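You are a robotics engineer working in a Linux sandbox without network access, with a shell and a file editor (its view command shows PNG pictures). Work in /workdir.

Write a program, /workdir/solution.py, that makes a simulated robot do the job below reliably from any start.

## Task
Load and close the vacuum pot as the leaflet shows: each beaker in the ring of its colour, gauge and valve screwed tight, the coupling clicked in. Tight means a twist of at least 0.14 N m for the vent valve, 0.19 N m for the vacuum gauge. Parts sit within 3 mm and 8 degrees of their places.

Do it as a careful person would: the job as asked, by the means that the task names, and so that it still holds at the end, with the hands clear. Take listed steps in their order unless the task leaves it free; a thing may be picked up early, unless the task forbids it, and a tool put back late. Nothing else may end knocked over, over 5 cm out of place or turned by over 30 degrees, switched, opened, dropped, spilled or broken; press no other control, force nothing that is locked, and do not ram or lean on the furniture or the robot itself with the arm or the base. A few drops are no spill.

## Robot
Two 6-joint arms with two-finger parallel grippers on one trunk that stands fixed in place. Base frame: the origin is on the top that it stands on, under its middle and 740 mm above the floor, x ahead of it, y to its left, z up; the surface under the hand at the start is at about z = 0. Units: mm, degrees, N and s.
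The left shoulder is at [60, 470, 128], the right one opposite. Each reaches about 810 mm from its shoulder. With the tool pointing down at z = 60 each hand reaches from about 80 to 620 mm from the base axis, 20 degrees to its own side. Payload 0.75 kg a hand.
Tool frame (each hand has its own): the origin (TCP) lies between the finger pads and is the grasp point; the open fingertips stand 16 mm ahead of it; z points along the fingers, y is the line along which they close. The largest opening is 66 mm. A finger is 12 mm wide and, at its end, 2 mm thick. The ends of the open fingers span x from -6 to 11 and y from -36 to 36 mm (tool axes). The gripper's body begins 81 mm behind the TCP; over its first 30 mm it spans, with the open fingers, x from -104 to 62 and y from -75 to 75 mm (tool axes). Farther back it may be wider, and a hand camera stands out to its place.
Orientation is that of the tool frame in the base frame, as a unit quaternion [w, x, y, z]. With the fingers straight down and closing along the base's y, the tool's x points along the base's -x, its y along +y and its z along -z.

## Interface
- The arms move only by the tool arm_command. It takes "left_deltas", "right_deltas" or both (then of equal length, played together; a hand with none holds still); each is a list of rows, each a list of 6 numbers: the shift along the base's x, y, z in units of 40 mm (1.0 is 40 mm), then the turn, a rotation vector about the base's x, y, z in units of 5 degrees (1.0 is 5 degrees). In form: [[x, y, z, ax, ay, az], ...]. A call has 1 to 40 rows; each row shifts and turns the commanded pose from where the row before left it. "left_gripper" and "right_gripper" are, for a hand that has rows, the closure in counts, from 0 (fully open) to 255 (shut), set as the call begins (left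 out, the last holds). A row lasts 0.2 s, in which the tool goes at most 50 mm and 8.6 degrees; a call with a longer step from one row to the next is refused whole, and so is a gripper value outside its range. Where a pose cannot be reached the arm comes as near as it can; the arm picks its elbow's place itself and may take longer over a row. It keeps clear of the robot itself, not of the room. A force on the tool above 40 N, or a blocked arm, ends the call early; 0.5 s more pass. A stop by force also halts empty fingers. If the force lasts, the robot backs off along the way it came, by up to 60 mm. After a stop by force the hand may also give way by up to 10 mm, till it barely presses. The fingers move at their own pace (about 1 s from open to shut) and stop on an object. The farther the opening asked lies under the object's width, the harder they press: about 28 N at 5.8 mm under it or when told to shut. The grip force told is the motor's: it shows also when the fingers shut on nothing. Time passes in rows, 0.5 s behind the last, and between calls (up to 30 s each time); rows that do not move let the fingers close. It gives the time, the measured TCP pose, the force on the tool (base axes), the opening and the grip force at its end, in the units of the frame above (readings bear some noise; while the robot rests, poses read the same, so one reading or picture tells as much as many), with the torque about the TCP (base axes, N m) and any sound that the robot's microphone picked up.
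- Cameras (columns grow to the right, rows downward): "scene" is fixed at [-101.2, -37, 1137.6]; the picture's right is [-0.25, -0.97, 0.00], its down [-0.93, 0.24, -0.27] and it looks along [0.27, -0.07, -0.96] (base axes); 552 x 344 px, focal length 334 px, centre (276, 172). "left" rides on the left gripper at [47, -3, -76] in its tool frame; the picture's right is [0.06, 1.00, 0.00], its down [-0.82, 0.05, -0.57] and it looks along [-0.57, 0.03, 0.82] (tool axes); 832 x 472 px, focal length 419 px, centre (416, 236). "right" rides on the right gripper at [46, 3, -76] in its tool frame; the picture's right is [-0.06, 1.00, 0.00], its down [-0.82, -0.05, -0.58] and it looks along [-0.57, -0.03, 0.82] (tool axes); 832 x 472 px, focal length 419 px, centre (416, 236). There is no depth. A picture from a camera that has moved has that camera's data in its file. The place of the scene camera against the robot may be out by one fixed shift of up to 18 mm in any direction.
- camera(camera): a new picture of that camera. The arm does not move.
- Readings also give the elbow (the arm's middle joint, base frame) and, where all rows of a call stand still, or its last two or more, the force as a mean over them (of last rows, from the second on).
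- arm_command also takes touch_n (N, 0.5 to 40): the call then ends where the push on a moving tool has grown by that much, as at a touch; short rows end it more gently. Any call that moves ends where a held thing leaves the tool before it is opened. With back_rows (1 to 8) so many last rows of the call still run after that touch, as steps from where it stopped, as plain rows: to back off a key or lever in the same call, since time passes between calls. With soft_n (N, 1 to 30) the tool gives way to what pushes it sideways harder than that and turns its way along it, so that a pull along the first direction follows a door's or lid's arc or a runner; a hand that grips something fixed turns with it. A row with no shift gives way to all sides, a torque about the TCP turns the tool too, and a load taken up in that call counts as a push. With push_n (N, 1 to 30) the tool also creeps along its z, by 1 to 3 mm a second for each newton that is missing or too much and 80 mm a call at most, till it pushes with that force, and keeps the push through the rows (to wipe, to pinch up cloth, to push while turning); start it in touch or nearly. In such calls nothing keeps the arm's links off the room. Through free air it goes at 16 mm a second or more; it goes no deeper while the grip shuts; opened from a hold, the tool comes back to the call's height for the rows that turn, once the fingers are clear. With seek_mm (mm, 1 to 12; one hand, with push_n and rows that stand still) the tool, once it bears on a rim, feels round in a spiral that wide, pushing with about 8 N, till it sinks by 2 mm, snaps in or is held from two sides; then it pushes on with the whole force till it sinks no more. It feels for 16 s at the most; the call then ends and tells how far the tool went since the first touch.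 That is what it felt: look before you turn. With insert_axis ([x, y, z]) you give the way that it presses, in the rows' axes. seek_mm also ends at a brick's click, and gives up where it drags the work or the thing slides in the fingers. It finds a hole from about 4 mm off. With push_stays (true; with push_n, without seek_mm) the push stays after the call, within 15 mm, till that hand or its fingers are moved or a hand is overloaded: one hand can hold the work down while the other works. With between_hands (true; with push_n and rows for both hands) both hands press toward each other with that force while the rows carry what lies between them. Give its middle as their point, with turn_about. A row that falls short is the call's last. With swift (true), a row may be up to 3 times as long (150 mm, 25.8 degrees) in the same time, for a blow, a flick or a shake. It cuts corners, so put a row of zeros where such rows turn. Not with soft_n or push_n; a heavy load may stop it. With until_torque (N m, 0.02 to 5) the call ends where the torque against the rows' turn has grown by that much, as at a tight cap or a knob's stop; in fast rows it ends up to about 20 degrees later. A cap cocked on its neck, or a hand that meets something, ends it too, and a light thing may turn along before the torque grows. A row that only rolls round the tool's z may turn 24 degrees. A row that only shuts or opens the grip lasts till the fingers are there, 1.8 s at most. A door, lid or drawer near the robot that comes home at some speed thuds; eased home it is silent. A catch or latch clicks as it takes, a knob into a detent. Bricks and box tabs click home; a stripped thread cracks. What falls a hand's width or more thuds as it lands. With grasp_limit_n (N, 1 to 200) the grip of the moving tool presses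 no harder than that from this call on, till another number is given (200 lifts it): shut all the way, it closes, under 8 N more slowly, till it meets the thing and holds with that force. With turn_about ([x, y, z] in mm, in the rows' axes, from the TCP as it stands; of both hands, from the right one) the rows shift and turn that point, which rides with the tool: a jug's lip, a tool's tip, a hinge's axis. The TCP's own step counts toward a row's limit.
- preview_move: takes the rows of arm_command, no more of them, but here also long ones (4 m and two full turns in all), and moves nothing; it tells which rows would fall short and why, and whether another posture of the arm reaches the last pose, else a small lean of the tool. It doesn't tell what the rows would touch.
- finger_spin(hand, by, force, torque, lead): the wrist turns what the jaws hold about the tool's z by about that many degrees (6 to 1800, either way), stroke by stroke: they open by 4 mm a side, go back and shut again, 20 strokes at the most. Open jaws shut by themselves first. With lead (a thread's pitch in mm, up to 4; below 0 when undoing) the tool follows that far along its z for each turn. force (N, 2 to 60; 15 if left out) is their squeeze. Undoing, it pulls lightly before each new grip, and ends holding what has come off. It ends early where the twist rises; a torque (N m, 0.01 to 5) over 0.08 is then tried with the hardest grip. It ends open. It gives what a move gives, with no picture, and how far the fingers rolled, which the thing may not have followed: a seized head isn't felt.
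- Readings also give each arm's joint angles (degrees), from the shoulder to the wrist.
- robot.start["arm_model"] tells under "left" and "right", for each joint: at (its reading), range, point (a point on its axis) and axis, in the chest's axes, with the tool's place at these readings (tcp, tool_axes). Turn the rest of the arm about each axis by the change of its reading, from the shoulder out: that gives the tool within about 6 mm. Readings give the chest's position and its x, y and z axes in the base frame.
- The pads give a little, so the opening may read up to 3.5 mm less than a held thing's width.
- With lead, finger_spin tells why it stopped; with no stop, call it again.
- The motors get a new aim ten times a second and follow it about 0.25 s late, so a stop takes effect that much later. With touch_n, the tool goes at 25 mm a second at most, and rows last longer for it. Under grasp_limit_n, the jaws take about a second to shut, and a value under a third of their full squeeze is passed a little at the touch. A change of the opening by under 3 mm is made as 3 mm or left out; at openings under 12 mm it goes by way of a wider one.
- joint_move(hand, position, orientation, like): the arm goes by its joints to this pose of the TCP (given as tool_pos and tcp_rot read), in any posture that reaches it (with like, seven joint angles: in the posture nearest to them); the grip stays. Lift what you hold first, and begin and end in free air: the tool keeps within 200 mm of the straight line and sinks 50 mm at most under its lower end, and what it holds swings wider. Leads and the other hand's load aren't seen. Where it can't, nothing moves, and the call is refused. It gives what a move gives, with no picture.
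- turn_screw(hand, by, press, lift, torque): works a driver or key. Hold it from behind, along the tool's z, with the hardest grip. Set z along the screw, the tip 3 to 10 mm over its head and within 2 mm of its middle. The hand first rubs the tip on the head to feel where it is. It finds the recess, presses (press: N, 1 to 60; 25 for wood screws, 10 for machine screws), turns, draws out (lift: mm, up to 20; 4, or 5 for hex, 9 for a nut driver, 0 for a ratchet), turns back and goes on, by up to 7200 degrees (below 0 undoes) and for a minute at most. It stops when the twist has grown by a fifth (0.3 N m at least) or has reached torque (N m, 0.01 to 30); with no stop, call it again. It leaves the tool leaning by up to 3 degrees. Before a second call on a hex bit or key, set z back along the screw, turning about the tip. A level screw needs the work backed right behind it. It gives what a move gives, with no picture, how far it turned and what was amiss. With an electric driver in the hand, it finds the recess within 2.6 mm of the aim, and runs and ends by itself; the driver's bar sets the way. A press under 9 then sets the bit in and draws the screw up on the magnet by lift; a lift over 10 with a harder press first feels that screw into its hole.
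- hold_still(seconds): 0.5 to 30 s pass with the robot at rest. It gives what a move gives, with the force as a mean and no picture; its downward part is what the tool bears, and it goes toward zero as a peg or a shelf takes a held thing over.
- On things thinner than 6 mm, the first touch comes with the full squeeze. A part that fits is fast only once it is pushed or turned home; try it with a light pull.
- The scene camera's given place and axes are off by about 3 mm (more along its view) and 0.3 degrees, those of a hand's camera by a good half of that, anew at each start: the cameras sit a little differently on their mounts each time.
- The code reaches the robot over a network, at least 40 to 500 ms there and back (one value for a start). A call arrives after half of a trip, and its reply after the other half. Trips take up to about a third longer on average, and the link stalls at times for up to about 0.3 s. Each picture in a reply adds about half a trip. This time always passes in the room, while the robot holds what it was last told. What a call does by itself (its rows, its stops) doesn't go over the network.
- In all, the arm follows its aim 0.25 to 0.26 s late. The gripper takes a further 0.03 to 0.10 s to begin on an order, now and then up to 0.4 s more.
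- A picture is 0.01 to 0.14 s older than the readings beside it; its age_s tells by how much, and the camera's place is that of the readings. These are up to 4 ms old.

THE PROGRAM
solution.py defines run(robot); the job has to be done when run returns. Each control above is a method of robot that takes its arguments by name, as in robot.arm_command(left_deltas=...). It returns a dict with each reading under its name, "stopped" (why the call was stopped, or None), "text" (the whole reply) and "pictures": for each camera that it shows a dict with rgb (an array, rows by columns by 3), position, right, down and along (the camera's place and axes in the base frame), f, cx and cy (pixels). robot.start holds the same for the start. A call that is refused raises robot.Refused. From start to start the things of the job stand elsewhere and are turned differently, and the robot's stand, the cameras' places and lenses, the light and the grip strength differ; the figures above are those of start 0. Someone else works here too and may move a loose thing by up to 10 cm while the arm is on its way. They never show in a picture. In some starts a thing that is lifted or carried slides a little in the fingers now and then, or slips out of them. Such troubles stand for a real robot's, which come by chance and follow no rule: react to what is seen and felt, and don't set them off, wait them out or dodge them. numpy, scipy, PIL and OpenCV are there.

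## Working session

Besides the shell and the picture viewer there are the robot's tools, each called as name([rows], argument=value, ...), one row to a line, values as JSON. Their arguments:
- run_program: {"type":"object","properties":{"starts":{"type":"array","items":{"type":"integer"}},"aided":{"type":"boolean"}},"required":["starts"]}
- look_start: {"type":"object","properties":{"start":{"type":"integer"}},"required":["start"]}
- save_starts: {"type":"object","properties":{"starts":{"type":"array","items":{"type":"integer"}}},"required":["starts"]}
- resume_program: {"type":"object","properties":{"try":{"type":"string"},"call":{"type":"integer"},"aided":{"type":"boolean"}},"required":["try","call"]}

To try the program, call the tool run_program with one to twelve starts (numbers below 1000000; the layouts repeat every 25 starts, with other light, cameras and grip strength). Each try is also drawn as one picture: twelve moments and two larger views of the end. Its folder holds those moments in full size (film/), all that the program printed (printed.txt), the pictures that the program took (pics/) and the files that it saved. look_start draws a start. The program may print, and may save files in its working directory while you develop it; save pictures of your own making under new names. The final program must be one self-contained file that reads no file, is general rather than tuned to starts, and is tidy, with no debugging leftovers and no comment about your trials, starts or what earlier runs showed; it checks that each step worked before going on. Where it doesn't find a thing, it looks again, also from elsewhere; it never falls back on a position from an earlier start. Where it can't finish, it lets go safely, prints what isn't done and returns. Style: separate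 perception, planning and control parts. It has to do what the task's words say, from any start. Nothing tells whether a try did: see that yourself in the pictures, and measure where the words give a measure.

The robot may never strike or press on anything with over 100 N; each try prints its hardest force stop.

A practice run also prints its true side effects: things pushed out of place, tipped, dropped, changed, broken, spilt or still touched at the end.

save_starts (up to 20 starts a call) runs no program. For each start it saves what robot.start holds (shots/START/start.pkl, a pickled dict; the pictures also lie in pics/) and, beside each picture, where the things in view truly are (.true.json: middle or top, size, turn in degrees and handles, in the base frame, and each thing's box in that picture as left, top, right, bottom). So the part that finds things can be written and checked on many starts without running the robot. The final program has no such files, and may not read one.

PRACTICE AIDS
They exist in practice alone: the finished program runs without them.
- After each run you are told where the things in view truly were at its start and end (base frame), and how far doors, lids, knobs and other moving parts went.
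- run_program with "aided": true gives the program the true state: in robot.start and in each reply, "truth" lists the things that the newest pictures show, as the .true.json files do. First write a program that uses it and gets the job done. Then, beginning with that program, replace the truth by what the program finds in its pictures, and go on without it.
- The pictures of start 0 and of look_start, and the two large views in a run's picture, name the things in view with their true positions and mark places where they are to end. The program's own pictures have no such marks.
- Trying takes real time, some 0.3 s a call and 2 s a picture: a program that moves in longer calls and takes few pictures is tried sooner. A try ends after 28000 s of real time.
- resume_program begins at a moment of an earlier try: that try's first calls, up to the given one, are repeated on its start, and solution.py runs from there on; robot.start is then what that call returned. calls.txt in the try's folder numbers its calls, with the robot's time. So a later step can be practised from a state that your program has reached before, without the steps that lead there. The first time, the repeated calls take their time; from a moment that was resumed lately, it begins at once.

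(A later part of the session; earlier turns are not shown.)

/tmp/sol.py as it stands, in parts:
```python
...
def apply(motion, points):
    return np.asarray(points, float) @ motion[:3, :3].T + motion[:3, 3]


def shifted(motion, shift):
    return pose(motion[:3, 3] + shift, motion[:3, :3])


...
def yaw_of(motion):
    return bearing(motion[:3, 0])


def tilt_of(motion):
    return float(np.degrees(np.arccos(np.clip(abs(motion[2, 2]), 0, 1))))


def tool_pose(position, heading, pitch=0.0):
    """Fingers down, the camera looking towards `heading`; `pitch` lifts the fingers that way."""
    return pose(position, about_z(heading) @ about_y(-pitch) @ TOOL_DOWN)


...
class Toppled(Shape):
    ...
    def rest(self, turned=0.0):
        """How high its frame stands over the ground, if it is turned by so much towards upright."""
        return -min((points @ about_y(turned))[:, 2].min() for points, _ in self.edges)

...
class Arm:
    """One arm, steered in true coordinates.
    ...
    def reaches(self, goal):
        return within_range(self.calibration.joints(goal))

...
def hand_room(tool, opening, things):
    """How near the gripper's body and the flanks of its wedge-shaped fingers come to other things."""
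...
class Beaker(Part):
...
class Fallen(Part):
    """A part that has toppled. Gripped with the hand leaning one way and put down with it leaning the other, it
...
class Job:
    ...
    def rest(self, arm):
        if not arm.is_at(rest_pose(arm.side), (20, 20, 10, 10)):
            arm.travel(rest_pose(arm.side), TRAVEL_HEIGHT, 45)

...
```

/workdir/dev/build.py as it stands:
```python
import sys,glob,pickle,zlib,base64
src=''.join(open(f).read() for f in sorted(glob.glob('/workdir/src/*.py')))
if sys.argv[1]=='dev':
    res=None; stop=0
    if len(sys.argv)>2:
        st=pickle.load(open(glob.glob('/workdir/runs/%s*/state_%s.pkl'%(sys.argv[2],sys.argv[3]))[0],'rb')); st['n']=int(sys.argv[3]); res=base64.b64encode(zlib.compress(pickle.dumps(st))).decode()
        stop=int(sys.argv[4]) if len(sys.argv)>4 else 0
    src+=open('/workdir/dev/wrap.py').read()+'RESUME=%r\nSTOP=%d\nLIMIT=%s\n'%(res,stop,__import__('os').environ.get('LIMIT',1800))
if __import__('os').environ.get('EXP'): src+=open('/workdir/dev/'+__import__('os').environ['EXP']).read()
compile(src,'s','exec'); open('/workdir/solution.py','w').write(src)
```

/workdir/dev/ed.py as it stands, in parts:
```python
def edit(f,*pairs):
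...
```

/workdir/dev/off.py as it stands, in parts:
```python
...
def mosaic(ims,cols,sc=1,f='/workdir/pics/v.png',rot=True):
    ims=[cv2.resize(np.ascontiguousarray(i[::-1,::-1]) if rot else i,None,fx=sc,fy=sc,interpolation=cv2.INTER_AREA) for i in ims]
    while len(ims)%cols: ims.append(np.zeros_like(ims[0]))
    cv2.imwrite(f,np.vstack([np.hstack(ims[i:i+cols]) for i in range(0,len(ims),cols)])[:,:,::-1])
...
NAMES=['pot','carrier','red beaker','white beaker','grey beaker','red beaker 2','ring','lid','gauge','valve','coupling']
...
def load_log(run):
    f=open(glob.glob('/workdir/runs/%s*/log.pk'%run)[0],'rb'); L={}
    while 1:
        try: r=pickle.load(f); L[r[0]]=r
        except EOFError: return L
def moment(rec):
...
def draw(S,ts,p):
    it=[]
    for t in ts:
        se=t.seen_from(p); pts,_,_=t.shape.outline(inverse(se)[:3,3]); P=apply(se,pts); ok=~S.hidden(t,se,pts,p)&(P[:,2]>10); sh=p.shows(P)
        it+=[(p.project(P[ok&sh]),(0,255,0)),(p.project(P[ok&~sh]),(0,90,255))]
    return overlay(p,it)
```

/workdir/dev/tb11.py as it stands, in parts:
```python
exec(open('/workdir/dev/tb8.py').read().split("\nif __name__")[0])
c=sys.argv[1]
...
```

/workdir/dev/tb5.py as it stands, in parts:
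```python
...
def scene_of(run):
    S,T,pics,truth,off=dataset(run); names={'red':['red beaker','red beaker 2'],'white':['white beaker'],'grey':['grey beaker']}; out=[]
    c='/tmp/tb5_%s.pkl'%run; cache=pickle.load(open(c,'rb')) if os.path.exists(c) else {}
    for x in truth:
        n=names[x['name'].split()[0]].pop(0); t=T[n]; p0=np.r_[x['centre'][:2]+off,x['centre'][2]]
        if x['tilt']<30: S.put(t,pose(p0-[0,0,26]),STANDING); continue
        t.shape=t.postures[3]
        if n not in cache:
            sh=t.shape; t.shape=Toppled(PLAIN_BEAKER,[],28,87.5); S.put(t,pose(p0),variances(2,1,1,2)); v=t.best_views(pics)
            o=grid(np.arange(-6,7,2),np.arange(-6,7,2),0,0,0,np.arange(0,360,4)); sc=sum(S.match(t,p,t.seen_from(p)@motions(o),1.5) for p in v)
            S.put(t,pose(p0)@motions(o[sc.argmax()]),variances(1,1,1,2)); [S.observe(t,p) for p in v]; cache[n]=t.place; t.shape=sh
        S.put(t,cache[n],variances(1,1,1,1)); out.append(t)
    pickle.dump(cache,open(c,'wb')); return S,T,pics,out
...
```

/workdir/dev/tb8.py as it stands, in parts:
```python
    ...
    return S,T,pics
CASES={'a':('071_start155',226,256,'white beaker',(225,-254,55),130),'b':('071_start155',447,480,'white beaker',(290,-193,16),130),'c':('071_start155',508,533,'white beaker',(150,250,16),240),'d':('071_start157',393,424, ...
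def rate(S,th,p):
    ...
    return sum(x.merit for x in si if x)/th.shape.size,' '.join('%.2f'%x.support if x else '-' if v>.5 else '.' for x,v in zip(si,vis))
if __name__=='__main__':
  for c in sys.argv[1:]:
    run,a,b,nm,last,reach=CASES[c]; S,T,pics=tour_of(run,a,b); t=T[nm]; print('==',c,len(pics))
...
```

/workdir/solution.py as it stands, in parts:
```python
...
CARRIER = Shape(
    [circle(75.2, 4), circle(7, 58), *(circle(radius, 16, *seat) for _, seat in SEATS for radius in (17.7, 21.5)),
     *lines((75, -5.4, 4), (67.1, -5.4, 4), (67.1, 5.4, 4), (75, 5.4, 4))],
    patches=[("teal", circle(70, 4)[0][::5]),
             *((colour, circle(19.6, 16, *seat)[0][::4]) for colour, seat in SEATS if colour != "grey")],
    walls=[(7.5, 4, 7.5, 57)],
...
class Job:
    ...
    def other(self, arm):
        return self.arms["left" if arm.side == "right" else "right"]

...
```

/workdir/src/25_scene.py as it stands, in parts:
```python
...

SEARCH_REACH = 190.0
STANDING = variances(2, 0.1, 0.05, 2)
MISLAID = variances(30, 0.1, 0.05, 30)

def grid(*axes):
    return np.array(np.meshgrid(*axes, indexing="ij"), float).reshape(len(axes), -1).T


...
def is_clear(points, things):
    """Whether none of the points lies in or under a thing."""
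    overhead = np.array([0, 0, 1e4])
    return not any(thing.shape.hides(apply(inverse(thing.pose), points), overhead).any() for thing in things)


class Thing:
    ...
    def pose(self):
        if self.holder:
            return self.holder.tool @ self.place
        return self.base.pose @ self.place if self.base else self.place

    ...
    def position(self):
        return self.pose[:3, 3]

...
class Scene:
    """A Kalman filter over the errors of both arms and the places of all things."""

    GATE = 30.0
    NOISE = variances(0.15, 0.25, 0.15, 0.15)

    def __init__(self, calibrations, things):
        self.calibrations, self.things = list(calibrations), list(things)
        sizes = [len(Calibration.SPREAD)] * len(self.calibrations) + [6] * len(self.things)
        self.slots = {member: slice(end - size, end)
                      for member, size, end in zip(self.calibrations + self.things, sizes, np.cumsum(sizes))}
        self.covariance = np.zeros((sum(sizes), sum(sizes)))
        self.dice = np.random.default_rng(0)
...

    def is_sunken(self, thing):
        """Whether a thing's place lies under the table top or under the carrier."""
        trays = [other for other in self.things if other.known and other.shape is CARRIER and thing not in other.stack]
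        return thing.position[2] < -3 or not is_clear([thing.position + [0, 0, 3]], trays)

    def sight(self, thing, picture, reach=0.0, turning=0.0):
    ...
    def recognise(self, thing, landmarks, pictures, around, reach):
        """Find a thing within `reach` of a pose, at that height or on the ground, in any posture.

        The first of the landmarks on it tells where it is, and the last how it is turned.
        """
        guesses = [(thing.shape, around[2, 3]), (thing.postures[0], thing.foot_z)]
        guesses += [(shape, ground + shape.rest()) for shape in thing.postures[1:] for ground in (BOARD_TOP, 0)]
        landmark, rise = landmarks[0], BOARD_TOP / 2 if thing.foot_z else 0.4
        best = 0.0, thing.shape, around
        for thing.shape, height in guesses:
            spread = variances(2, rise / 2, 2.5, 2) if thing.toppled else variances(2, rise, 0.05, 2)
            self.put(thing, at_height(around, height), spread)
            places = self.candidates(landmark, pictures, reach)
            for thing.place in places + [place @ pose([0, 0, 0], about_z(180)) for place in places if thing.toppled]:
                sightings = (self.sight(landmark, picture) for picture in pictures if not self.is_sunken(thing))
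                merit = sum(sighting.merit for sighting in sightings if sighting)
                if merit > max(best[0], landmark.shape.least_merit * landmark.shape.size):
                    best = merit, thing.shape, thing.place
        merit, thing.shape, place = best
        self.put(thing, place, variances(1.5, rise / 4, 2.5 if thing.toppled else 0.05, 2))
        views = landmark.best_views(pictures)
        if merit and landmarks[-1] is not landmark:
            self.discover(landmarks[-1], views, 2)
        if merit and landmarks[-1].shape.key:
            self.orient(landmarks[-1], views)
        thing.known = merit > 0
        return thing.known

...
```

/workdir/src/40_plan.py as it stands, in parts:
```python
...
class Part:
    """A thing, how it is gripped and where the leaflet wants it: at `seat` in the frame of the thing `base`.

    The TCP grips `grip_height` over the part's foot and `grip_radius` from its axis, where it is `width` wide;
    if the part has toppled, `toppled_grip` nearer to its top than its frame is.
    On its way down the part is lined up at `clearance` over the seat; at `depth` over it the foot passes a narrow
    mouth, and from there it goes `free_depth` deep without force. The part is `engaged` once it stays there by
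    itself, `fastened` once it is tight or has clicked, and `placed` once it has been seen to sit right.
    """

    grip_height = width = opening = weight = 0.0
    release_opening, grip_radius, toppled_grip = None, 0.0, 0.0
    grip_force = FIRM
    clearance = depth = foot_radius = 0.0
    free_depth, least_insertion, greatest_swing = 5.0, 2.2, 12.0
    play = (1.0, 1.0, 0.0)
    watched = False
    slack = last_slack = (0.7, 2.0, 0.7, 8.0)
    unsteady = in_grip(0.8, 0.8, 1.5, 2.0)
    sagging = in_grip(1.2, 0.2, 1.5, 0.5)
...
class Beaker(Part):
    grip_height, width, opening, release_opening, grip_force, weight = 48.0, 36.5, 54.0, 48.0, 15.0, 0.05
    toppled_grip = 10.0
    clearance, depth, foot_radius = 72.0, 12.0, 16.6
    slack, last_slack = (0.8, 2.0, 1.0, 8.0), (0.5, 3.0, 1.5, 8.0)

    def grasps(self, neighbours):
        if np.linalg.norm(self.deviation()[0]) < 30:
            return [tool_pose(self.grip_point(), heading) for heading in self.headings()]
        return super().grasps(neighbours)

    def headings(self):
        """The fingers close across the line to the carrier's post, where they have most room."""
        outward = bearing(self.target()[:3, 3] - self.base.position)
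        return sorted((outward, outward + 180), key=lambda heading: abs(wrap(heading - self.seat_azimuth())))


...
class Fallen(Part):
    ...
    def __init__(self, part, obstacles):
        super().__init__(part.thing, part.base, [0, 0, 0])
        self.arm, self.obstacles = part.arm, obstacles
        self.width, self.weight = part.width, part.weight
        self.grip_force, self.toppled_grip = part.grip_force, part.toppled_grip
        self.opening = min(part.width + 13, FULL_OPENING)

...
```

```bash
cd /workdir; export OMP_NUM_THREADS=1 OPENBLAS_NUM_THREADS=1; sed -i 's/t.shape=t.postures\[3\]/t.shape=t.postures[4]/' dev/tb6.py; grep -n "postures" dev/tb5.py dev/tb.py; sed -i 's/postures\[3\]/postures[4]/' dev/tb5.py; (timeout 900 python dev/tb6.py 214 223 > /tmp/r6.txt 2>&1 &) ; cat > dev/tb12.py <<'E'
exec(open('/workdir/dev/tb8.py').read().split("\nif __name__")[0])
class A(FakeArm): reaches=Arm.reaches
run,n,nm='071_start157',293,'red beaker'
L=load_log(run); k=max(k for k in L if k<=n+14 and L[k][4]['things'][NAMES.index(nm)][2]); S,T,p=moment(L[k]); t=T[nm]; t.shape=t.postures[t.postures.index(t.shape)+1]
for o in S.things: print(o.name,o.known,o.position.round())
b=Beaker(t,T['carrier'],[0,0,0]); b.arm=A(S.arms['right'].calibration,0); F=Fallen(b,[o for o in S.things if o.known and o is not t])
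print(t.position,yaw_of(t.pose),tilt_of(t.pose),t.shape.rest())
for along in (10,-10):
  for pitch in (-30,-15,0,15,30):
    for heading in (yaw_of(t.pose),yaw_of(t.pose)+180):
        point=apply(t.pose,along*t.shape.tipping[:3,2]); ground=t.position[2]-t.shape.rest(); sweep=np.linspace(F.width/2,F.opening/2+5,4); r='no depth'
        for depth in np.arange(0,14.5,.5):
            tool=tool_pose(point,heading,pitch)@pose([-2.5,0,-depth]); tips=apply(tool,grid([-3.5,2.5,8.5],np.r_[sweep,-sweep],16))-[0,0,2.5]
            if tips[:,2].min()>ground and is_clear(tips,F.obstacles):
                r='depth %.1f reach %d %d room '%(depth,b.arm.reaches(tool),b.arm.reaches(shifted(tool,[0,0,100])))+str(sorted((round(hand_room(tool,F.opening,[o]),1),o.name) for o in F.obstacles)[:2]); break
        print(along,pitch,round(heading),r)
mosaic([draw(S,[t],p)],1)
E
python dev/tb12.py; cat /tmp/a.txt
```

```text
dev/tb5.py:9:        t.shape=t.postures[3]
pot True [213. -22.  -0.]
carrier True [215. -23.   8.]
red beaker True [ 198. -348.   33.]
white beaker True [ 158. -312.    8.]
grey beaker True [ 160. -242.    8.]
red beaker 2 True [ 232. -314.    8.]
ring True [ 196. -278.    8.]
lid True [204. 302.   8.]
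gauge True [  31. -269.   15.]
valve True [  31. -194.   15.]
coupling True [  31. -344.   11.]
[ 198.38 -347.98   33.31] 133.86827345605317 1.9731240492717066 25.78328474238734
10 -30 134 depth 9.5 reach 1 1 room [(np.float64(1.3), 'red beaker 2'), (np.float64(4.4), 'gauge')]
10 -30 314 depth 9.5 reach 1 1 room [(np.float64(-7.0), 'red beaker 2'), (np.float64(25.0), 'ring')]
10 -15 134 depth 9.0 reach 1 1 room [(np.float64(-2.6), 'red beaker 2'), (np.float64(23.0), 'white beaker')]
10 -15 314 depth 9.0 reach 1 1 room [(np.float64(-5.0), 'red beaker 2'), (np.float64(30.9), 'white beaker')]
10 0 134 depth 7.5 reach 1 1 room [(np.float64(-5.6), 'red beaker 2'), (np.float64(26.3), 'white beaker')]
10 0 314 depth 7.5 reach 1 1 room [(np.float64(-5.6), 'red beaker 2'), (np.float64(26.3), 'white beaker')]
10 15 134 depth 9.0 reach 1 1 room [(np.float64(-5.0), 'red beaker 2'), (np.float64(30.9), 'white beaker')]
10 15 314 depth 9.0 reach 1 1 room [(np.float64(-2.6), 'red beaker 2'), (np.float64(23.0), 'white beaker')]
10 30 134 depth 9.5 reach 1 1 room [(np.float64(-7.0), 'red beaker 2'), (np.float64(25.0), 'ring')]
10 30 314 depth 9.5 reach 1 1 room [(np.float64(1.3), 'red beaker 2'), (np.float64(19.0), 'grey beaker')]
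-10 -30 134 depth 4.0 reach 1 1 room [(np.float64(-7.0), 'red beaker 2'), (np.float64(4.0), 'grey beaker')]
-10 -30 314 depth 4.0 reach 1 1 room [(np.float64(1.3), 'red beaker 2'), (np.float64(25.1), 'ring')]
-10 -15 134 depth 4.0 reach 1 1 room [(np.float64(-6.7), 'red beaker 2'), (np.float64(30.2), 'grey beaker')]
-10 -15 314 depth 4.0 reach 1 1 room [(np.float64(-2.5), 'red beaker 2'), (np.float64(31.1), 'ring')]
-10 0 134 depth 2.5 reach 1 1 room [(np.float64(-5.8), 'red beaker 2'), (np.float64(34.6), 'ring')]
-10 0 314 depth 2.5 reach 1 1 room [(np.float64(-5.8), 'red beaker 2'), (np.float64(34.6), 'ring')]
-10 15 134 depth 4.0 reach 1 1 room [(np.float64(-2.5), 'red beaker 2'), (np.float64(31.1), 'ring')]
-10 15 314 depth 4.0 reach 1 1 room [(np.float64(-6.7), 'red beaker 2'), (np.float64(31.1), 'ring')]
-10 30 134 depth 4.0 reach 1 1 room [(np.float64(1.3), 'red beaker 2'), (np.float64(25.1), 'ring')]
-10 30 314 depth 4.0 reach 1 1 room [(np.float64(-7.0), 'red beaker 2'), (np.float64(19.6), 'grey beaker')]
a True 87 [ 225.62 -253.76   25.  ] -124.64649955922383 (1.0544684135445475, '0.63 0.59 0.67 0.72 . . 0.66 0.75') 142s
```

```bash
cd /workdir; cat dev/x_drop.py; cat dev/x_fall.py; cat dev/wrap.py; cat /tmp/a.txt /tmp/r6.txt
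```

```text
_enter=Job.enter; _state={}
def _dropping(job,part,arms):
    arm=part.arm; R=arm.robot; idx=job.parts.index(part)
    if not _state:
        rng=_state['rng']=np.random.default_rng(int(abs(R.start['right_tool_pos'][0]*10+R.start['left_tool_pos'][1]*10)))
        _state['todo']=list(rng.permutation(DROP)[:COUNT])
    rng=_state['rng']
    if idx in _state['todo']:
        _state['todo'].remove(idx); others=[t for t in job.scene.things if t is not part.thing and t.known]
        for _ in range(500):
            g=tool_pose([rng.uniform(*XR),rng.uniform(-350,-150),rng.uniform(95,130)],rng.uniform(-60,260),rng.uniform(*PITCH))
            if arm.reaches(g) and hand_room(g,66,others)>15 and g[0,3]-200*g[0,2]<330 and min(np.hypot(*(t.position-g[:3,3])[:2])-t.shape.radius for t in others if t.shape is not RING)>25: break
        arm.travel(tool_pose([*g[:2,3],160],heading_of(g)),160,25); arm.move(g,20); R.say('DROP',part.thing.name,g[:3,3])
        arm.grip(66); arm.move(arm.raised(arm.tool,40)); arm.grip(0)
        raise Setback('dropped for the test')
    return _enter(job,part,arms)
Job.enter=_dropping
def _run(job):
    job.survey()
    for _, step in itertools.groupby(job.parts[:UPTO], type): job.fit(list(step))
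Job.run=_run
DROP,COUNT,UPTO,XR,PITCH=[1,2,3,4],2,5,(120,270),(25,55)

def experiment(job,R,cases):
    arm=job.arms['right']; job.rest(job.arms['left'])
    for idx,(x,y,z,h,p),full in cases:
        part=job.parts[idx]; part.arm=arm
        for _ in range(3):
            try: job.pick(part); break
            except Setback: job.recover(part)
        home=arm.picked_at
        with contextlib.suppress(Setback): arm.travel(tool_pose([x,y,z],h,p),z,25)
        job.let_go(part,STANDING); part.thing.known=False; arm.grip(66); arm.back_off(20)
        if full: job.fit(part); continue
        for _ in range(4):
            try:
                if not part.thing.known: job.find_again(part.thing)
                if not part.thing.toppled: break
                job.stand_up(part)
            except Setback: job.recover(part)
        if not part.thing.toppled and part.thing.known:
            job.pick(part); job.put_back(part) if len(cases)==1 else (setattr(arm,'picked_at',tool_pose([250,-380+40*(idx-7),arm.picked_at[2,3]],heading_of(arm.picked_at),-15*(idx==9))),job.put_back(part)); arm.back_off(30)
    R.say('DONE')
def _run(self): experiment(self,self.arms['right'].robot,CASES)
Job.run=_run
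CASES=[(7,(150,-250,130,80,15),1)]


# ---- development wrapper ----
import pickle,time,base64,traceback,zlib
np.set_printoptions(suppress=True,linewidth=220,precision=1)
TN={'pot':'vacuum pot','carrier':'beaker carrier','lid':'acrylic lid','sealing ring':'sealing ring','red beaker':'red resin beaker','white beaker':'white resin beaker','grey beaker':'grey resin beaker','vacuum gauge':'vacuum gauge','vent valve':'vent valve','hose coupling':'hose coupling'}
class Rec:
    def __init__(s,robot):
        s.r=robot; s.start=robot.start; s.Refused=robot.Refused; s.clock=0; s.n=s.n0=0; s.truth=[]; s.f=open('trace.txt','w'); s.g=open('log.pk','wb'); s.t0=time.time()
    def say(s,*a): print('%d %.0f'%(s.n,s.clock),*a,file=s.f,flush=True)
    def __getattr__(s,n):
        def f(**k):
            if s.n-s.n0>LIMIT: raise SystemError('call limit')
            rep=getattr(s.r,n)(**k); s.n+=1; s.clock=rep.get('clock',s.clock)
            if n=='camera': s.truth=rep.get('truth') or []; s.shot=rep['pictures'][k['camera']]
            x=[l for l in rep.get('text','').split('\n') if not l.startswith(('left','right','chest','clock')) and l]
            if n!='camera' and n!='preview_move' and (x or rep.get('stopped')): s.say('   reply',n,x,rep.get('stopped'))
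            return rep
        return f
def state_of(job):
    return dict(picked={s:a.picked_at for s,a in job.arms.items()},cal={s:(a.calibration.mount,a.calibration.errors.copy(),a.bias.copy(),a.load,a.joints.copy(),a.opening,a.aim.copy(),a.calibration.mount_readings) for s,a in job.arms.items()},cov=job.scene.covariance.astype(np.float32),
      things=[(t.place,t.holder.side if t.holder else job.scene.things.index(t.base) if t.base else None,t.known) for t in job.scene.things],postures=[t.postures.index(t.shape) for t in job.scene.things],parts=[dict({k:getattr(p,k) for k in ('placed','fastened','engaged','turned','heading','picked_at','released_at') if hasattr(p,k)},arm=p.arm and p.arm.side) for p in job.parts])
def restore(job,st):
    for s,a in job.arms.items(): a.calibration.mount,a.calibration.errors,a.bias,a.load=st['cal'][s][:4]; a.calibration.mount_readings=(st['cal'][s]+(1,))[7]
    for s,a in job.arms.items(): a.picked_at=st.get('picked',{}).get(s)
    job.scene.covariance=st['cov'].astype(float)
    for t,(p,h,k) in zip(job.scene.things,st['things']): t.place,t.holder,t.base,t.known=p,job.arms.get(h),job.scene.things[h] if isinstance(h,int) else None,k
    for t,i in zip(job.scene.things,st.get('postures',[])): t.shape=t.postures[i]
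    for p,d in zip(job.parts,st['parts']):
        if isinstance(d,tuple): d=dict(placed=d[0],fastened=d[1],turned=d[2],engaged=d[0] or d[2]>0,arm=d[3][0],picked_at=d[3][1])
        p.__dict__.update(d,arm=job.arms.get(d['arm']))
def instrument(R):
    def true(t):
        c=[x for x in R.truth if x['name']==TN[t.name]]
        if not c: return ''
        c=min(c,key=lambda x:np.hypot(*(np.array(x['centre'][:2])-t.position[:2])))
        if t.toppled: return 'TRUE-est %s t%d z%d'%(np.array(c['centre'])-apply(t.pose@t.shape.tipping,[0,0,c['size'][2]/2]),c['tilt'],c['foot_top_z'][0])
        m=apply(t.pose,[0,0,(c['foot_top_z'][1]-c['foot_top_z'][0])/2])
        return 'TRUE-est %s y%.0f t%d z%d'%(np.array(c['centre'])-m,wrap(c['yaw']+90-yaw_of(t.pose)) if t.shape.keyed else 0,c['tilt'],c['foot_top_z'][0])
    def hook(cls,name,after=None,before=None):
        old=getattr(cls,name)
        def new(self,*a,**k):
            if before: before(self,*a,**k)
            r=old(self,*a,**k)
            if after: after(self,r,*a,**k)
            return r
        setattr(cls,name,new)
    def observe(S,t,p):
        si=S.sight(t,p); su=S.fuse(t,si) if si else -1; tag=''
        if su>=S.GATE and t.holder is None and t.pixel_size(p)>.45: tag='(%.0f)'%su; su=S.fuse(t,si,3)
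        R.say('  obs',t.name,'H' if t.holder else '',p.calibration.side[0],'#%d'%p.n,'sup %.2f n%d s%.0f'%(si.support,si.count,su)+tag if si else 'NONE',t.position,'tilt %.1f'%tilt_of(t.pose),true(t))
        return si is not None and su<S.GATE
    Scene.observe=observe
    hook(Arm,'_read',lambda A,r,rep:setattr(A,'force',np.array(rep[A.side+'_ft_force'],float)))
    def snapped(arm,p):
        job=R.job; p.n=R.n; sh=dict(R.shot); sh['rgb']=cv2.imencode('.png',np.asarray(sh['rgb'],np.uint8),[cv2.IMWRITE_PNG_COMPRESSION,1])[1]
        pickle.dump((R.n,arm.side,sh,R.truth,state_of(job)),R.g); R.g.flush()
    hook(Arm,'snap',snapped)
    def st(A): return '%s %s h%.0f f%s tw%.2f w%.1f'%(A.side[0],A.tool[:3,3],heading_of(A.tool),A.force.round(),A.twist,A.opening)
    hook(Arm,'move',lambda A,r,g,*a,**k:R.say(' move',st(A),'e',-pose_error(A.tool,g)[:3]))
    hook(Arm,'settle',lambda A,r,g,s,point=(0,0,0),*a,**k:R.say(' settle',st(A),'e',-pose_error(A.tool,g,point)))
    for n in ('sink','roll','press','grip','back_off'): hook(Arm,n,lambda A,r,*a,n=n,**k:R.say(' '+n,np.round(a,1),st(A)))
    for n in ('pick','stand_up','set_down','enter','screw_in','click_in','inspect','recover','line_up','start_afresh','put_back'):
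        hook(Job,n,before=lambda J,p,*a,n=n,**k:R.say(n.upper(),p.thing.name,'real %.0f'%(time.time()-R.t0),(a[1:],p.search.aim) if n=='line_up' else ''))
    hook(Job,'find_again',before=lambda J,t:R.say('FIND',t.name),after=lambda J,r,t:R.say('FOUND',t.name,t.position,getattr(t.shape,'tilt',0),'%.0f'%yaw_of(t.pose),true(t)))
    def save(J,p,tag='fit'): pickle.dump(state_of(J),open('state_%d.pkl'%R.n,'wb')); R.say('CHECKPOINT',R.n,tag,p.thing.name)
    hook(Job,'attempt',before=lambda J,p:p.thing.holder or save(J,p))
    for n in ('enter','screw_in','click_in'): hook(Job,n,before=lambda J,p,*a,n=n:save(J,p,n))
    hook(Job,'inspect',lambda J,r,p,a:R.say('PLACED',p.thing.name,p.deviation()[0],'%.1f %.1f'%p.deviation()[1:]))
    hook(Job,'goes_in',lambda J,r,p,a:R.say('ENTERED' if r else 'MISSED',p.thing.name,p.deviation()[0],'%.1f %.1f ins %.1f'%(*p.deviation()[1:],p.insertion()),'grip',apply(p.thing.place,[0,0,p.grip_height]),'%.1f'%tilt_of(p.thing.place)))
    hook(Job,'tighten',lambda J,r,p:R.say('TIGHT',p.thing.name,'%.0f %.2f'%(p.turned,p.tightness()),' '.join('%d'%(100*x) for x in p.twists)))
    hook(Job,'verify',lambda J,r:R.say('VERIFIED',*['%.1f'%np.linalg.norm(p.deviation()[0]) for p in J.parts]))
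    hook(Job,'survey',lambda J,r:[R.say('  found',t.name,t.position,'%.1f'%yaw_of(t.pose)) for t in J.scene.things])
    jf=open('joints.txt','w'); play=Arm._play
    def played(A,aims,*a,**k):
        import sys as _s
        q=A.joints.copy(); t=A.tool[:3,3]; mid=A._lag(q)[0]; play(A,aims,*a,**k); f=_s._getframe(1); nm=f.f_code.co_name
        if nm=='_follow': nm=f.f_back.f_code.co_name
        F=lambda v:' '.join('%5.2f'%x for x in v)
        print(R.n,A.side[0],nm[:6].ljust(6),'| ask',F(A.aim-q-mid),'| dq',F(A.joints-q),'| dx',F(A.tool[:3,3]-t),'| q',F(A.joints),'| b',F(A.bias[:5]),'| t %.2f'%R.clock,'| lag',F(A.aim-A.joints),'| load %.2f'%A.load,file=jf,flush=True)
    Arm._play=played
    old=Setback.__init__
    def init(e,m): old(e,m); R.say('SETBACK',m)
    Setback.__init__=init
real_run=run
def run(robot):
    global Job
    R=Rec(robot); instrument(R)
    try:
        if RESUME:
            st=pickle.loads(zlib.decompress(base64.b64decode(RESUME))); R.n=R.n0=st['n']
            robot.start['pictures']={s:dict(position=[0,0,0],right=[1,0,0],down=[0,1,0],along=[0,0,1]) for s in SIDES}
            job=Job(R); restore(job,st); job.survey=lambda:None
            fit=job.fit; job.fit=lambda ps:None if all(p.placed for p in ps) or (STOP and job.parts.index(ps[0])>=STOP) else fit(ps)
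        else: job=Job(R)
        R.job=job; Job=lambda r:job; real_run(R)
    except Exception:
        R.say(traceback.format_exc()); print(traceback.format_exc()[-300:])
    R.say('END real %.0f cpu %.0f'%(time.time()-R.t0,time.process_time()))
a True 87 [ 225.62 -253.76   25.  ] -124.64649955922383 (1.0544684135445475, '0.63 0.59 0.67 0.72 . . 0.66 0.75') 142s
```

```bash
cd /workdir; export OMP_NUM_THREADS=1 OPENBLAS_NUM_THREADS=1; sleep 60; ps aux | grep "dev/tb" | head; cat /tmp/a.txt /tmp/r6.txt; LIMIT=1100 EXP=x_drop.py python dev/build.py dev
```

```text
agent    12317  0.0  0.0   7696  3224 ?        S    03:41   0:00 timeout 900 python dev/tb6.py 214 223
agent    12358  0.0  0.0   4320  2572 ?        S    03:43   0:00 grep dev/tb
a True 87 [ 225.62 -253.76   25.  ] -124.64649955922383 (1.0544684135445475, '0.63 0.59 0.67 0.72 . . 0.66 0.75') 142s
d True 17 [ 168.31 -130.12   23.63] 94.44256555962029 (1.9554674957281932, '0.61 0.77 0.78 0.82 0.90 0.76 0.74 0.84') 114s
[<__main__.Thing object at 0x7f5dc9145e50>] 1.2382552100247848
[(94, 30, [168.0, -127.0, 38.0]), (-86, -30, [169.0, -132.0, 36.0]), (94, 30, [169.0, -134.0, 21.0]), (-86, -30, [169.0, -138.0, 18.0])]
```

run_program(starts=[155,156,159,160], aided=true)

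```text
start 155: the program ran to its end; ended at 1169 s after 854 calls; force stops 0; side effects: none; picture: runs/072_start155/film.png
truly, at the start (base frame, mm): vacuum pot middle [211.0, -21.0, 37.0], turned -90.0 degrees; beaker carrier middle [65.0, 177.0, 37.0], turned -87.0 degrees; red resin beaker middle [247.0, -302.0, 34.0], turned -90.0 degrees; red resin beaker middle [247.0, -230.0, 34.0], turned -90.0 degrees; grey resin beaker middle [175.0, -231.0, 34.0], turned -90.0 degrees; white resin beaker middle [175.0, -303.0, 34.0], turned -90.0 degrees; sealing ring middle [211.0, -267.0, 14.0], turned -90.0 degrees; acrylic lid middle [197.0, 302.0, 30.0], turned -87.0 degrees; vacuum gauge middle [46.0, -258.0, 36.0], turned -90.0 degrees; vent valve middle [46.0, -183.0, 36.0], turned -90.0 degrees; hose coupling middle [47.0, -333.0, 37.0], turned -90.0 degrees; beaker board middle [161.0, -267.0, 13.0], turned -90.0 degrees; vacuum lid board middle [139.0, 249.0, 4.0], turned -87.0 degrees; vacuum pot leaflet middle [437.0, -44.0, 133.0], turned -90.0 degrees
truly, at the end (base frame, mm): vacuum pot middle [211.0, -21.0, 37.0], turned -90.0 degrees; beaker carrier middle [210.0, -22.0, 37.0], turned -90.0 degrees; red resin beaker middle [180.0, -53.0, 38.0], turned -146.0 degrees; red resin beaker middle [240.0, 7.0, 38.0], turned -96.0 degrees; grey resin beaker middle [175.0, -121.0, 30.0], turned 41.0 degrees; white resin beaker middle [180.0, 8.0, 38.0], turned -62.0 degrees; sealing ring middle [211.0, -267.0, 14.0], turned -90.0 degrees; acrylic lid middle [197.0, 302.0, 30.0], turned -87.0 degrees; vacuum gauge middle [46.0, -258.0, 36.0], turned -90.0 degrees; vent valve middle [46.0, -183.0, 36.0], turned -90.0 degrees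; hose coupling middle [47.0, -333.0, 37.0], turned -90.0 degrees; beaker board middle [161.0, -267.0, 13.0], turned -90.0 degrees; vacuum lid board middle [139.0, 249.0, 4.0], turned -87.0 degrees; vacuum pot leaflet middle [437.0, -44.0, 133.0], turned -90.0 degrees
Setback: dropped for the test.
Setback: dropped for the test.
Setback: the white beaker is not where it was.
Setback: the fingers stopped at 32.9 mm, which is not the white beaker.
Setback: the fingers stopped at 32.7 mm, which is not the white beaker.
Setback: the fingers stopped at 32.7 mm, which is not the white beaker.
Setback: the fingers stopped at 32.7 mm, which is not the white beaker.
Setback: the fingers stopped at 32.7 mm, which is not the white beaker.
Setback: the fingers stopped at 32.9 mm, which is not the white beaker.
Setback: the white beaker is not where it was.
Setback: there is no room to grip the grey beaker.
Setback: there is no room to grip the grey beaker.
Setback: there is no room to grip the grey beaker.
Setback: there is no room to grip the grey beaker.
Setback: there is no room to grip the grey beaker.
Setback: there is no room to grip the grey beaker.
Setback: there is no room to grip the grey beaker.
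Setback: there is no room to grip the grey beaker.
Setback: there is no room to grip the grey beaker.
Giving up: the grey beaker could not be fitted. Not done: grey beaker, sealing ring, lid, vacuum gauge, vent valve, hose coupling

start 156: the program ran to its end; ended at 828 s after 490 calls; force stops 0; side effects: none; picture: runs/072_start156/film.png
truly, at the start (base frame, mm): vacuum pot middle [184.0, -25.0, 37.0], turned -92.0 degrees; beaker carrier middle [74.0, 184.0, 37.0], turned -92.0 degrees; red resin beaker middle [236.0, -311.0, 34.0], turned -90.0 degrees; red resin beaker middle [236.0, -239.0, 34.0], turned -90.0 degrees; grey resin beaker middle [164.0, -239.0, 34.0], turned -90.0 degrees; white resin beaker middle [164.0, -311.0, 34.0], turned -90.0 degrees; sealing ring middle [200.0, -275.0, 14.0], turned -90.0 degrees; acrylic lid middle [217.0, 296.0, 30.0], turned -92.0 degrees; vacuum gauge middle [35.0, -265.0, 36.0], turned -90.0 degrees; vent valve middle [35.0, -190.0, 36.0], turned -90.0 degrees; hose coupling middle [35.0, -340.0, 37.0], turned -90.0 degrees; beaker board middle [150.0, -275.0, 13.0], turned -90.0 degrees; vacuum lid board middle [155.0, 248.0, 4.0], turned -92.0 degrees; vacuum pot leaflet middle [439.0, -14.0, 133.0], turned -89.0 degrees
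truly, at the end (base frame, mm): vacuum pot middle [184.0, -25.0, 37.0], turned -92.0 degrees; beaker carrier middle [185.0, -25.0, 37.0], turned -92.0 degrees; red resin beaker middle [157.0, -127.0, 21.0], turned -123.0 degrees; red resin beaker middle [28.0, -78.0, 17.0], turned -44.0 degrees; grey resin beaker middle [215.0, -55.0, 38.0], turned -24.0 degrees; white resin beaker middle [157.0, 7.0, 38.0], turned -15.0 degrees; sealing ring middle [200.0, -275.0, 14.0], turned -90.0 degrees; acrylic lid middle [217.0, 296.0, 30.0], turned -92.0 degrees; vacuum gauge middle [35.0, -265.0, 36.0], turned -90.0 degrees; vent valve middle [35.0, -190.0, 36.0], turned -90.0 degrees; hose coupling middle [35.0, -340.0, 37.0], turned -90.0 degrees; beaker board middle [150.0, -275.0, 13.0], turned -90.0 degrees; vacuum lid board middle [155.0, 248.0, 4.0], turned -92.0 degrees; vacuum pot leaflet middle [439.0, -14.0, 133.0], turned -89.0 degrees
Setback: dropped for the test.
Setback: dropped for the test.
Setback: there is no room to grip the red beaker.
Setback: there is no room to grip the red beaker.
Setback: there is no room to grip the red beaker.
Setback: there is no room to grip the red beaker.
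Setback: there is no room to grip the red beaker.
Setback: there is no room to grip the red beaker.
Setback: there is no room to grip the red beaker.
Setback: there is no room to grip the red beaker.
Setback: there is no room to grip the red beaker.
Giving up: the red beaker could not be fitted. Not done: red beaker, red beaker, sealing ring, lid, vacuum gauge, vent valve, hose coupling

start 159: the program ran to its end; ended at 1498 s after 895 calls; force stops 0; side effects: none; picture: runs/072_start159/film.png
truly, at the start (base frame, mm): vacuum pot middle [180.0, -20.0, 37.0], turned -90.0 degrees; beaker carrier middle [72.0, 187.0, 37.0], turned -90.0 degrees; red resin beaker middle [246.0, -312.0, 34.0], turned -90.0 degrees; red resin beaker middle [245.0, -240.0, 34.0], turned -90.0 degrees; grey resin beaker middle [173.0, -240.0, 34.0], turned -90.0 degrees; white resin beaker middle [174.0, -312.0, 34.0], turned -90.0 degrees; sealing ring middle [209.0, -276.0, 14.0], turned -90.0 degrees; acrylic lid middle [210.0, 305.0, 30.0], turned -90.0 degrees; vacuum gauge middle [44.0, -267.0, 36.0], turned -90.0 degrees; vent valve middle [44.0, -192.0, 36.0], turned -90.0 degrees; hose coupling middle [45.0, -342.0, 37.0], turned -90.0 degrees; beaker board middle [159.0, -276.0, 13.0], turned -90.0 degrees; vacuum lid board middle [150.0, 255.0, 4.0], turned -90.0 degrees; vacuum pot leaflet middle [443.0, -3.0, 133.0], turned -88.0 degrees
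truly, at the end (base frame, mm): vacuum pot middle [180.0, -20.0, 37.0], turned -90.0 degrees; beaker carrier middle [182.0, -21.0, 37.0], turned -89.0 degrees; red resin beaker middle [152.0, -51.0, 38.0], turned -90.0 degrees; red resin beaker middle [336.0, -212.0, 22.0], turned -55.0 degrees; grey resin beaker middle [213.0, -51.0, 38.0], turned -20.0 degrees; white resin beaker middle [152.0, 9.0, 38.0], turned -8.0 degrees; sealing ring middle [209.0, -275.0, 14.0], turned -89.0 degrees; acrylic lid middle [210.0, 305.0, 30.0], turned -90.0 degrees; vacuum gauge middle [44.0, -266.0, 36.0], turned -90.0 degrees; vent valve middle [43.0, -191.0, 36.0], turned -90.0 degrees; beaker board middle [159.0, -275.0, 13.0], turned -89.0 degrees; vacuum lid board middle [150.0, 255.0, 4.0], turned -90.0 degrees
Setback: dropped for the test.
Setback: the red beaker is nowhere to be seen.
Setback: dropped for the test.
Setback: the red beaker is not where it was.
Setback: the red beaker is not where it was.
Setback: the red beaker is not where it was.
Setback: the red beaker is not where it was.
Setback: the red beaker is not where it was.
Setback: the fingers stopped at 32.3 mm, which is not the red beaker.
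Setback: the red beaker is not where it was.
Setback: the fingers stopped at 32.3 mm, which is not the red beaker.
Giving up: the red beaker could not be fitted. Not done: red beaker, sealing ring, lid, vacuum gauge, vent valve, hose coupling

start 160: the program ran to its end; ended at 885 s after 757 calls; force stops 0; side effects: none; picture: runs/072_start160/film.png
truly, at the start (base frame, mm): vacuum pot middle [208.0, -25.0, 37.0], turned -87.0 degrees; beaker carrier middle [65.0, 174.0, 37.0], turned -91.0 degrees; red resin beaker middle [236.0, -311.0, 34.0], turned -90.0 degrees; red resin beaker middle [236.0, -239.0, 34.0], turned -90.0 degrees; grey resin beaker middle [164.0, -239.0, 34.0], turned -90.0 degrees; white resin beaker middle [164.0, -311.0, 34.0], turned -90.0 degrees; sealing ring middle [200.0, -275.0, 14.0], turned -90.0 degrees; acrylic lid middle [205.0, 290.0, 30.0], turned -91.0 degrees; vacuum gauge middle [35.0, -265.0, 36.0], turned -90.0 degrees; vent valve middle [35.0, -190.0, 36.0], turned -90.0 degrees; hose coupling middle [35.0, -340.0, 37.0], turned -90.0 degrees; beaker board middle [150.0, -275.0, 13.0], turned -90.0 degrees; vacuum lid board middle [144.0, 241.0, 4.0], turned -91.0 degrees; vacuum pot leaflet middle [435.0, 32.0, 133.0], turned -90.0 degrees
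truly, at the end (base frame, mm): vacuum pot middle [208.0, -25.0, 37.0], turned -87.0 degrees; beaker carrier middle [208.0, -26.0, 37.0], turned -86.0 degrees; red resin beaker middle [180.0, -58.0, 38.0], turned -109.0 degrees; red resin beaker middle [236.0, 6.0, 38.0], turned -92.0 degrees; grey resin beaker middle [241.0, -55.0, 38.0], turned -17.0 degrees; white resin beaker middle [176.0, 2.0, 38.0], turned -37.0 degrees; sealing ring middle [200.0, -276.0, 14.0], turned -90.0 degrees; acrylic lid middle [205.0, 290.0, 30.0], turned -91.0 degrees; vacuum gauge middle [35.0, -265.0, 36.0], turned -90.0 degrees; vent valve middle [35.0, -190.0, 36.0], turned -90.0 degrees; hose coupling middle [35.0, -340.0, 37.0], turned -90.0 degrees; beaker board middle [150.0, -275.0, 13.0], turned -90.0 degrees; vacuum lid board middle [144.0, 241.0, 4.0], turned -91.0 degrees; vacuum pot leaflet middle [435.0, 32.0, 133.0], turned -90.0 degrees
Setback: dropped for the test.
Setback: dropped for the test.
The vacuum pot is loaded and closed.
```

```bash
cd /workdir; cat /tmp/r6.txt; for s in 155 156 159 160; do echo "== $s"; grep -E "DROP|FOUND|SETBACK|STAND_UP|PLACED|END" runs/072_start$s/trace.txt | uniq -f2 | cut -c1-130 | awk '!/no room/ || !seen++'| head -42; done
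```

```text
214 white beaker [ 122. -160.   25.] OK 87 [-0. -0. -0.] -0 merit 1.25 111s
223 red beaker [ 185. -331.   32.] OK 63 [-1. -0. -3.] -0 merit 0.73 346s
== 155
158 219 PLACED carrier [-1.1 -0.9 -0. ] 0.0 -0.3
229 295 PLACED red beaker [-0.5 -0.8 -0. ] 0.0 -0.0
250 327 DROP white beaker [ 225.  -253.8  103.3]
253 331 SETBACK dropped for the test
284 373 FOUND white beaker [ 222.2 -254.2   26.9] 87 -124 TRUE-est [ 4.   5.  -2.5] t88 z-1
304 441 DROP grey beaker [ 203.9 -167.3  103.8]
307 445 SETBACK dropped for the test
339 491 FOUND grey beaker [ 175.6 -128.5   24.4] 17 104 TRUE-est [-0.6  5.7  0.1] t18 z-3
420 609 PLACED red beaker [ 0.2 -0.3 -0. ] 0.0 -0.0
420 609 STAND_UP white beaker real 1202 
432 623 SETBACK the white beaker is not where it was
462 665 FOUND white beaker [ 226.4 -255.6   25.3] 87 -125 TRUE-est [-0.   6.3 -0.6] t88 z-1
462 665 STAND_UP white beaker real 1542 
479 716 SETBACK the fingers stopped at 32.9 mm, which is not the white beaker
481 718 STAND_UP white beaker real 1593 
511 754 STAND_UP white beaker real 1644 
541 795 STAND_UP white beaker real 1691 
557 810 SETBACK the fingers stopped at 32.7 mm, which is not the white beaker
559 812 STAND_UP white beaker real 1710 
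575 827 SETBACK the fingers stopped at 32.7 mm, which is not the white beaker
577 829 STAND_UP white beaker real 1733 
592 844 SETBACK the fingers stopped at 32.7 mm, which is not the white beaker
594 846 STAND_UP white beaker real 1755 
622 877 STAND_UP white beaker real 1801 
640 895 SETBACK the fingers stopped at 32.7 mm, which is not the white beaker
642 897 STAND_UP white beaker real 1826 
658 913 SETBACK the fingers stopped at 32.9 mm, which is not the white beaker
660 915 STAND_UP white beaker real 1850 
670 924 SETBACK the white beaker is not where it was
701 972 FOUND white beaker [ 210.  -281.    25.4] 87 -180 TRUE-est [-0.2  6.1 -0.6] t88 z-1
701 972 STAND_UP white beaker real 2026 
811 1124 PLACED white beaker [0.1 0.3 0. ] 0.0 -0.0
811 1124 STAND_UP grey beaker real 2259 
813 1126 SETBACK there is no room to grip the grey beaker
817 1130 STAND_UP grey beaker real 2263 
822 1135 STAND_UP grey beaker real 2266 
827 1139 STAND_UP grey beaker real 2269 
832 1144 STAND_UP grey beaker real 2272 
837 1149 STAND_UP grey beaker real 2275 
842 1153 STAND_UP grey beaker real 2278 
848 1159 STAND_UP grey beaker real 2282 
850 1161 STAND_UP grey beaker real 2283 
== 156
154 228 PLACED carrier [ 0.3 -0.   0. ] 0.0 -0.5
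180 274 DROP red beaker [ 181.5 -173.7  105.9]
183 278 SETBACK dropped for the test
215 331 FOUND red beaker [ 156.9 -133.5   22.1] 102 143 TRUE-est [ 4.7  3.1 -0.5] t96 z-7
283 440 PLACED white beaker [ 0.6  0.4 -0. ] 0.0 0.0
358 524 PLACED grey beaker [0.3 1.3 0. ] 0.0 0.0
380 562 DROP red beaker [ 128.2 -203.    96.9]
383 566 SETBACK dropped for the test
471 772 FOUND red beaker [353.3 156.2  20.8] 87 79 TRUE-est [-197.4 -288.9    0.8] t96 z-7
471 772 STAND_UP red beaker real 2212 
474 812 SETBACK there is no room to grip the red beaker
474 812 STAND_UP red beaker real 2249 
476 814 STAND_UP red beaker real 2251 
478 816 STAND_UP red beaker real 2253 
480 818 STAND_UP red beaker real 2255 
482 820 STAND_UP red beaker real 2256 
484 822 STAND_UP red beaker real 2258 
486 824 STAND_UP red beaker real 2259 
488 826 STAND_UP red beaker real 2260 
490 827 SETBACK the red beaker could not be fitted
490 827 END real 2261 cpu 1027
== 159
163 226 PLACED carrier [ 1.1 -1.6  0. ] 0.0 -0.0
188 262 DROP red beaker [ 267.8 -232.2  121.1]
191 266 SETBACK dropped for the test
278 456 SETBACK the red beaker is nowhere to be seen
362 577 PLACED white beaker [-0.1  0.1  0. ] 0.0 0.0
437 655 PLACED grey beaker [0.3 0.5 0. ] 0.0 0.0
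458 684 DROP red beaker [ 216.9 -290.4  119.4]
461 688 SETBACK dropped for the test
492 730 FOUND red beaker [ 237.9 -273.8    7.5] 0 -10 TRUE-est [ 4.1 -1.2  0.5] y0 t0 z8
551 824 PLACED red beaker [-0.3  0.5 -0. ] 0.0 -0.0
579 863 FOUND red beaker [ 316.7 -202.6   24.6] 102 30 TRUE-est [ 5.4 -2.3 -0.3] t103 z0
579 863 STAND_UP red beaker real 2540 
596 916 SETBACK the red beaker is not where it was
627 958 FOUND red beaker [ 317.3 -202.6   24.4] 102 30 TRUE-est [ 4.8 -2.2 -0. ] t103 z0
627 958 STAND_UP red beaker real 2877 
642 1009 SETBACK the red beaker is not where it was
674 1052 FOUND red beaker [ 317.5 -202.7   24.3] 102 30 TRUE-est [ 4.6 -2.1  0.1] t103 z0
674 1052 STAND_UP red beaker real 3143 
689 1102 SETBACK the red beaker is not where it was
720 1144 FOUND red beaker [ 317.1 -202.6   24.5] 102 31 TRUE-est [ 5.1 -2.3 -0.2] t103 z0
720 1144 STAND_UP red beaker real 3377 
734 1194 SETBACK the red beaker is not where it was
765 1236 FOUND red beaker [ 317.  -202.8   24.4] 102 30 TRUE-est [ 5.1 -2.1 -0. ] t103 z0
765 1236 STAND_UP red beaker real 3685 
779 1286 SETBACK the red beaker is not where it was
809 1327 FOUND red beaker [ 317.1 -202.7   24.2] 102 30 TRUE-est [ 5.  -2.2  0.1] t103 z0
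809 1327 STAND_UP red beaker real 4016 
832 1387 SETBACK the fingers stopped at 32.3 mm, which is not the red beaker
835 1390 STAND_UP red beaker real 4067 
840 1394 SETBACK the red beaker is not where it was
870 1434 FOUND red beaker [ 326.5 -214.1   22.1] 102 31 TRUE-est [ 4.6 -2.9  0.7] t97 z-7
870 1434 STAND_UP red beaker real 4341 
890 1490 SETBACK the fingers stopped at 32.3 mm, which is not the red beaker
893 1494 SETBACK the red beaker could not be fitted
895 1498 END real 4393 cpu 2511
== 160
296 304 PLACED carrier [-0.4 -1.5  0. ] 0.0 0.8
363 370 PLACED red beaker [-0.8 -0.2  0. ] 0.0 -0.0
386 401 DROP white beaker [ 206.1 -263.9   98.3]
389 404 SETBACK dropped for the test
420 443 FOUND white beaker [ 234.  -252.4    8. ] 0 -38 TRUE-est [-5.   0.4 -0. ] y0 t0 z8
486 537 PLACED white beaker [0.6 0.5 0. ] 0.0 0.0
570 617 PLACED grey beaker [ 0.6  0.3 -0. ] 0.0 0.0
594 654 DROP red beaker [ 146.4 -177.7  102.5]
597 657 SETBACK dropped for the test
629 704 FOUND red beaker [ 150.  -182.3   25.3] 87 39 TRUE-est [-4.5  0.7 -0.6] t88 z1
629 704 STAND_UP red beaker real 1643 
661 781 STAND_UP red beaker real 1724 
755 881 PLACED red beaker [0.  0.9 0. ] 0.0 0.0
757 886 END real 1882 cpu 504
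```

```bash
cd /workdir; cat > /tmp/e2.py <<'E'
exec(open('/workdir/dev/ed.py').read())
edit('src/25_scene.py',
'''    def is_sunken(self, thing):
        """Whether a thing's place lies under the table top or under the carrier."""
        trays = [other for other in self.things if other.known and other.shape is CARRIER and thing not in other.stack]
        return thing.position[2] < -3 or not is_clear([thing.position + [0, 0, 3]], trays)
''','''    def is_plausible(self, thing):
        """No thing lies under the table top or the carrier, and far out the leaflet's print passes for toppled ones."""
        trays = [other for other in self.things if other.known and other.shape is CARRIER and thing not in other.stack]
        far_out = thing.toppled and thing.position[0] > WORK_DEPTH
        return thing.position[2] > -3 and not far_out and is_clear([thing.position + [0, 0, 3]], trays)
''',
'if not self.is_sunken(thing))','if self.is_plausible(thing))',
'SEARCH_REACH = 190.0\n','SEARCH_REACH = 190.0\nWORK_DEPTH = 335.0\n',
'    GATE = 30.0\n','    GATE, SURE_MERIT = 30.0, 2.5\n',
'''        for thing.shape, height in guesses:
''','''        for thing.shape, height in guesses:
            if thing.toppled and best[0] > self.SURE_MERIT * best[1].size:
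                break
''')
edit('src/40_plan.py',
'''    if the part has toppled, `toppled_grip` nearer to its top than its frame is.
''','''    if the part has toppled, `toppled_grip` from its frame along its axis, where it may be `taper` narrower.
''',
'release_opening, grip_radius, toppled_grip = None, 0.0, 0.0','release_opening, grip_radius, toppled_grip, taper = None, 0.0, 0.0, 0.0',
'    toppled_grip = 10.0\n','    toppled_grip, taper = 10.0, 3.5\n',
'self.width, self.weight = part.width, part.weight','self.width, self.weight = part.width - part.taper / 2, part.weight')
E
python /tmp/e2.py && python dev/build.py final && awk 'length>120{print FILENAME": "FNR}' solution.py; python -m pyflakes solution.py 2>&1 | head; grep -n "open(\|truth\|pickle" solution.py; cp solution.py /tmp/final_2.py; cp -r src /tmp/src_7
```

```text
python3.13: No module named pyflakes
```

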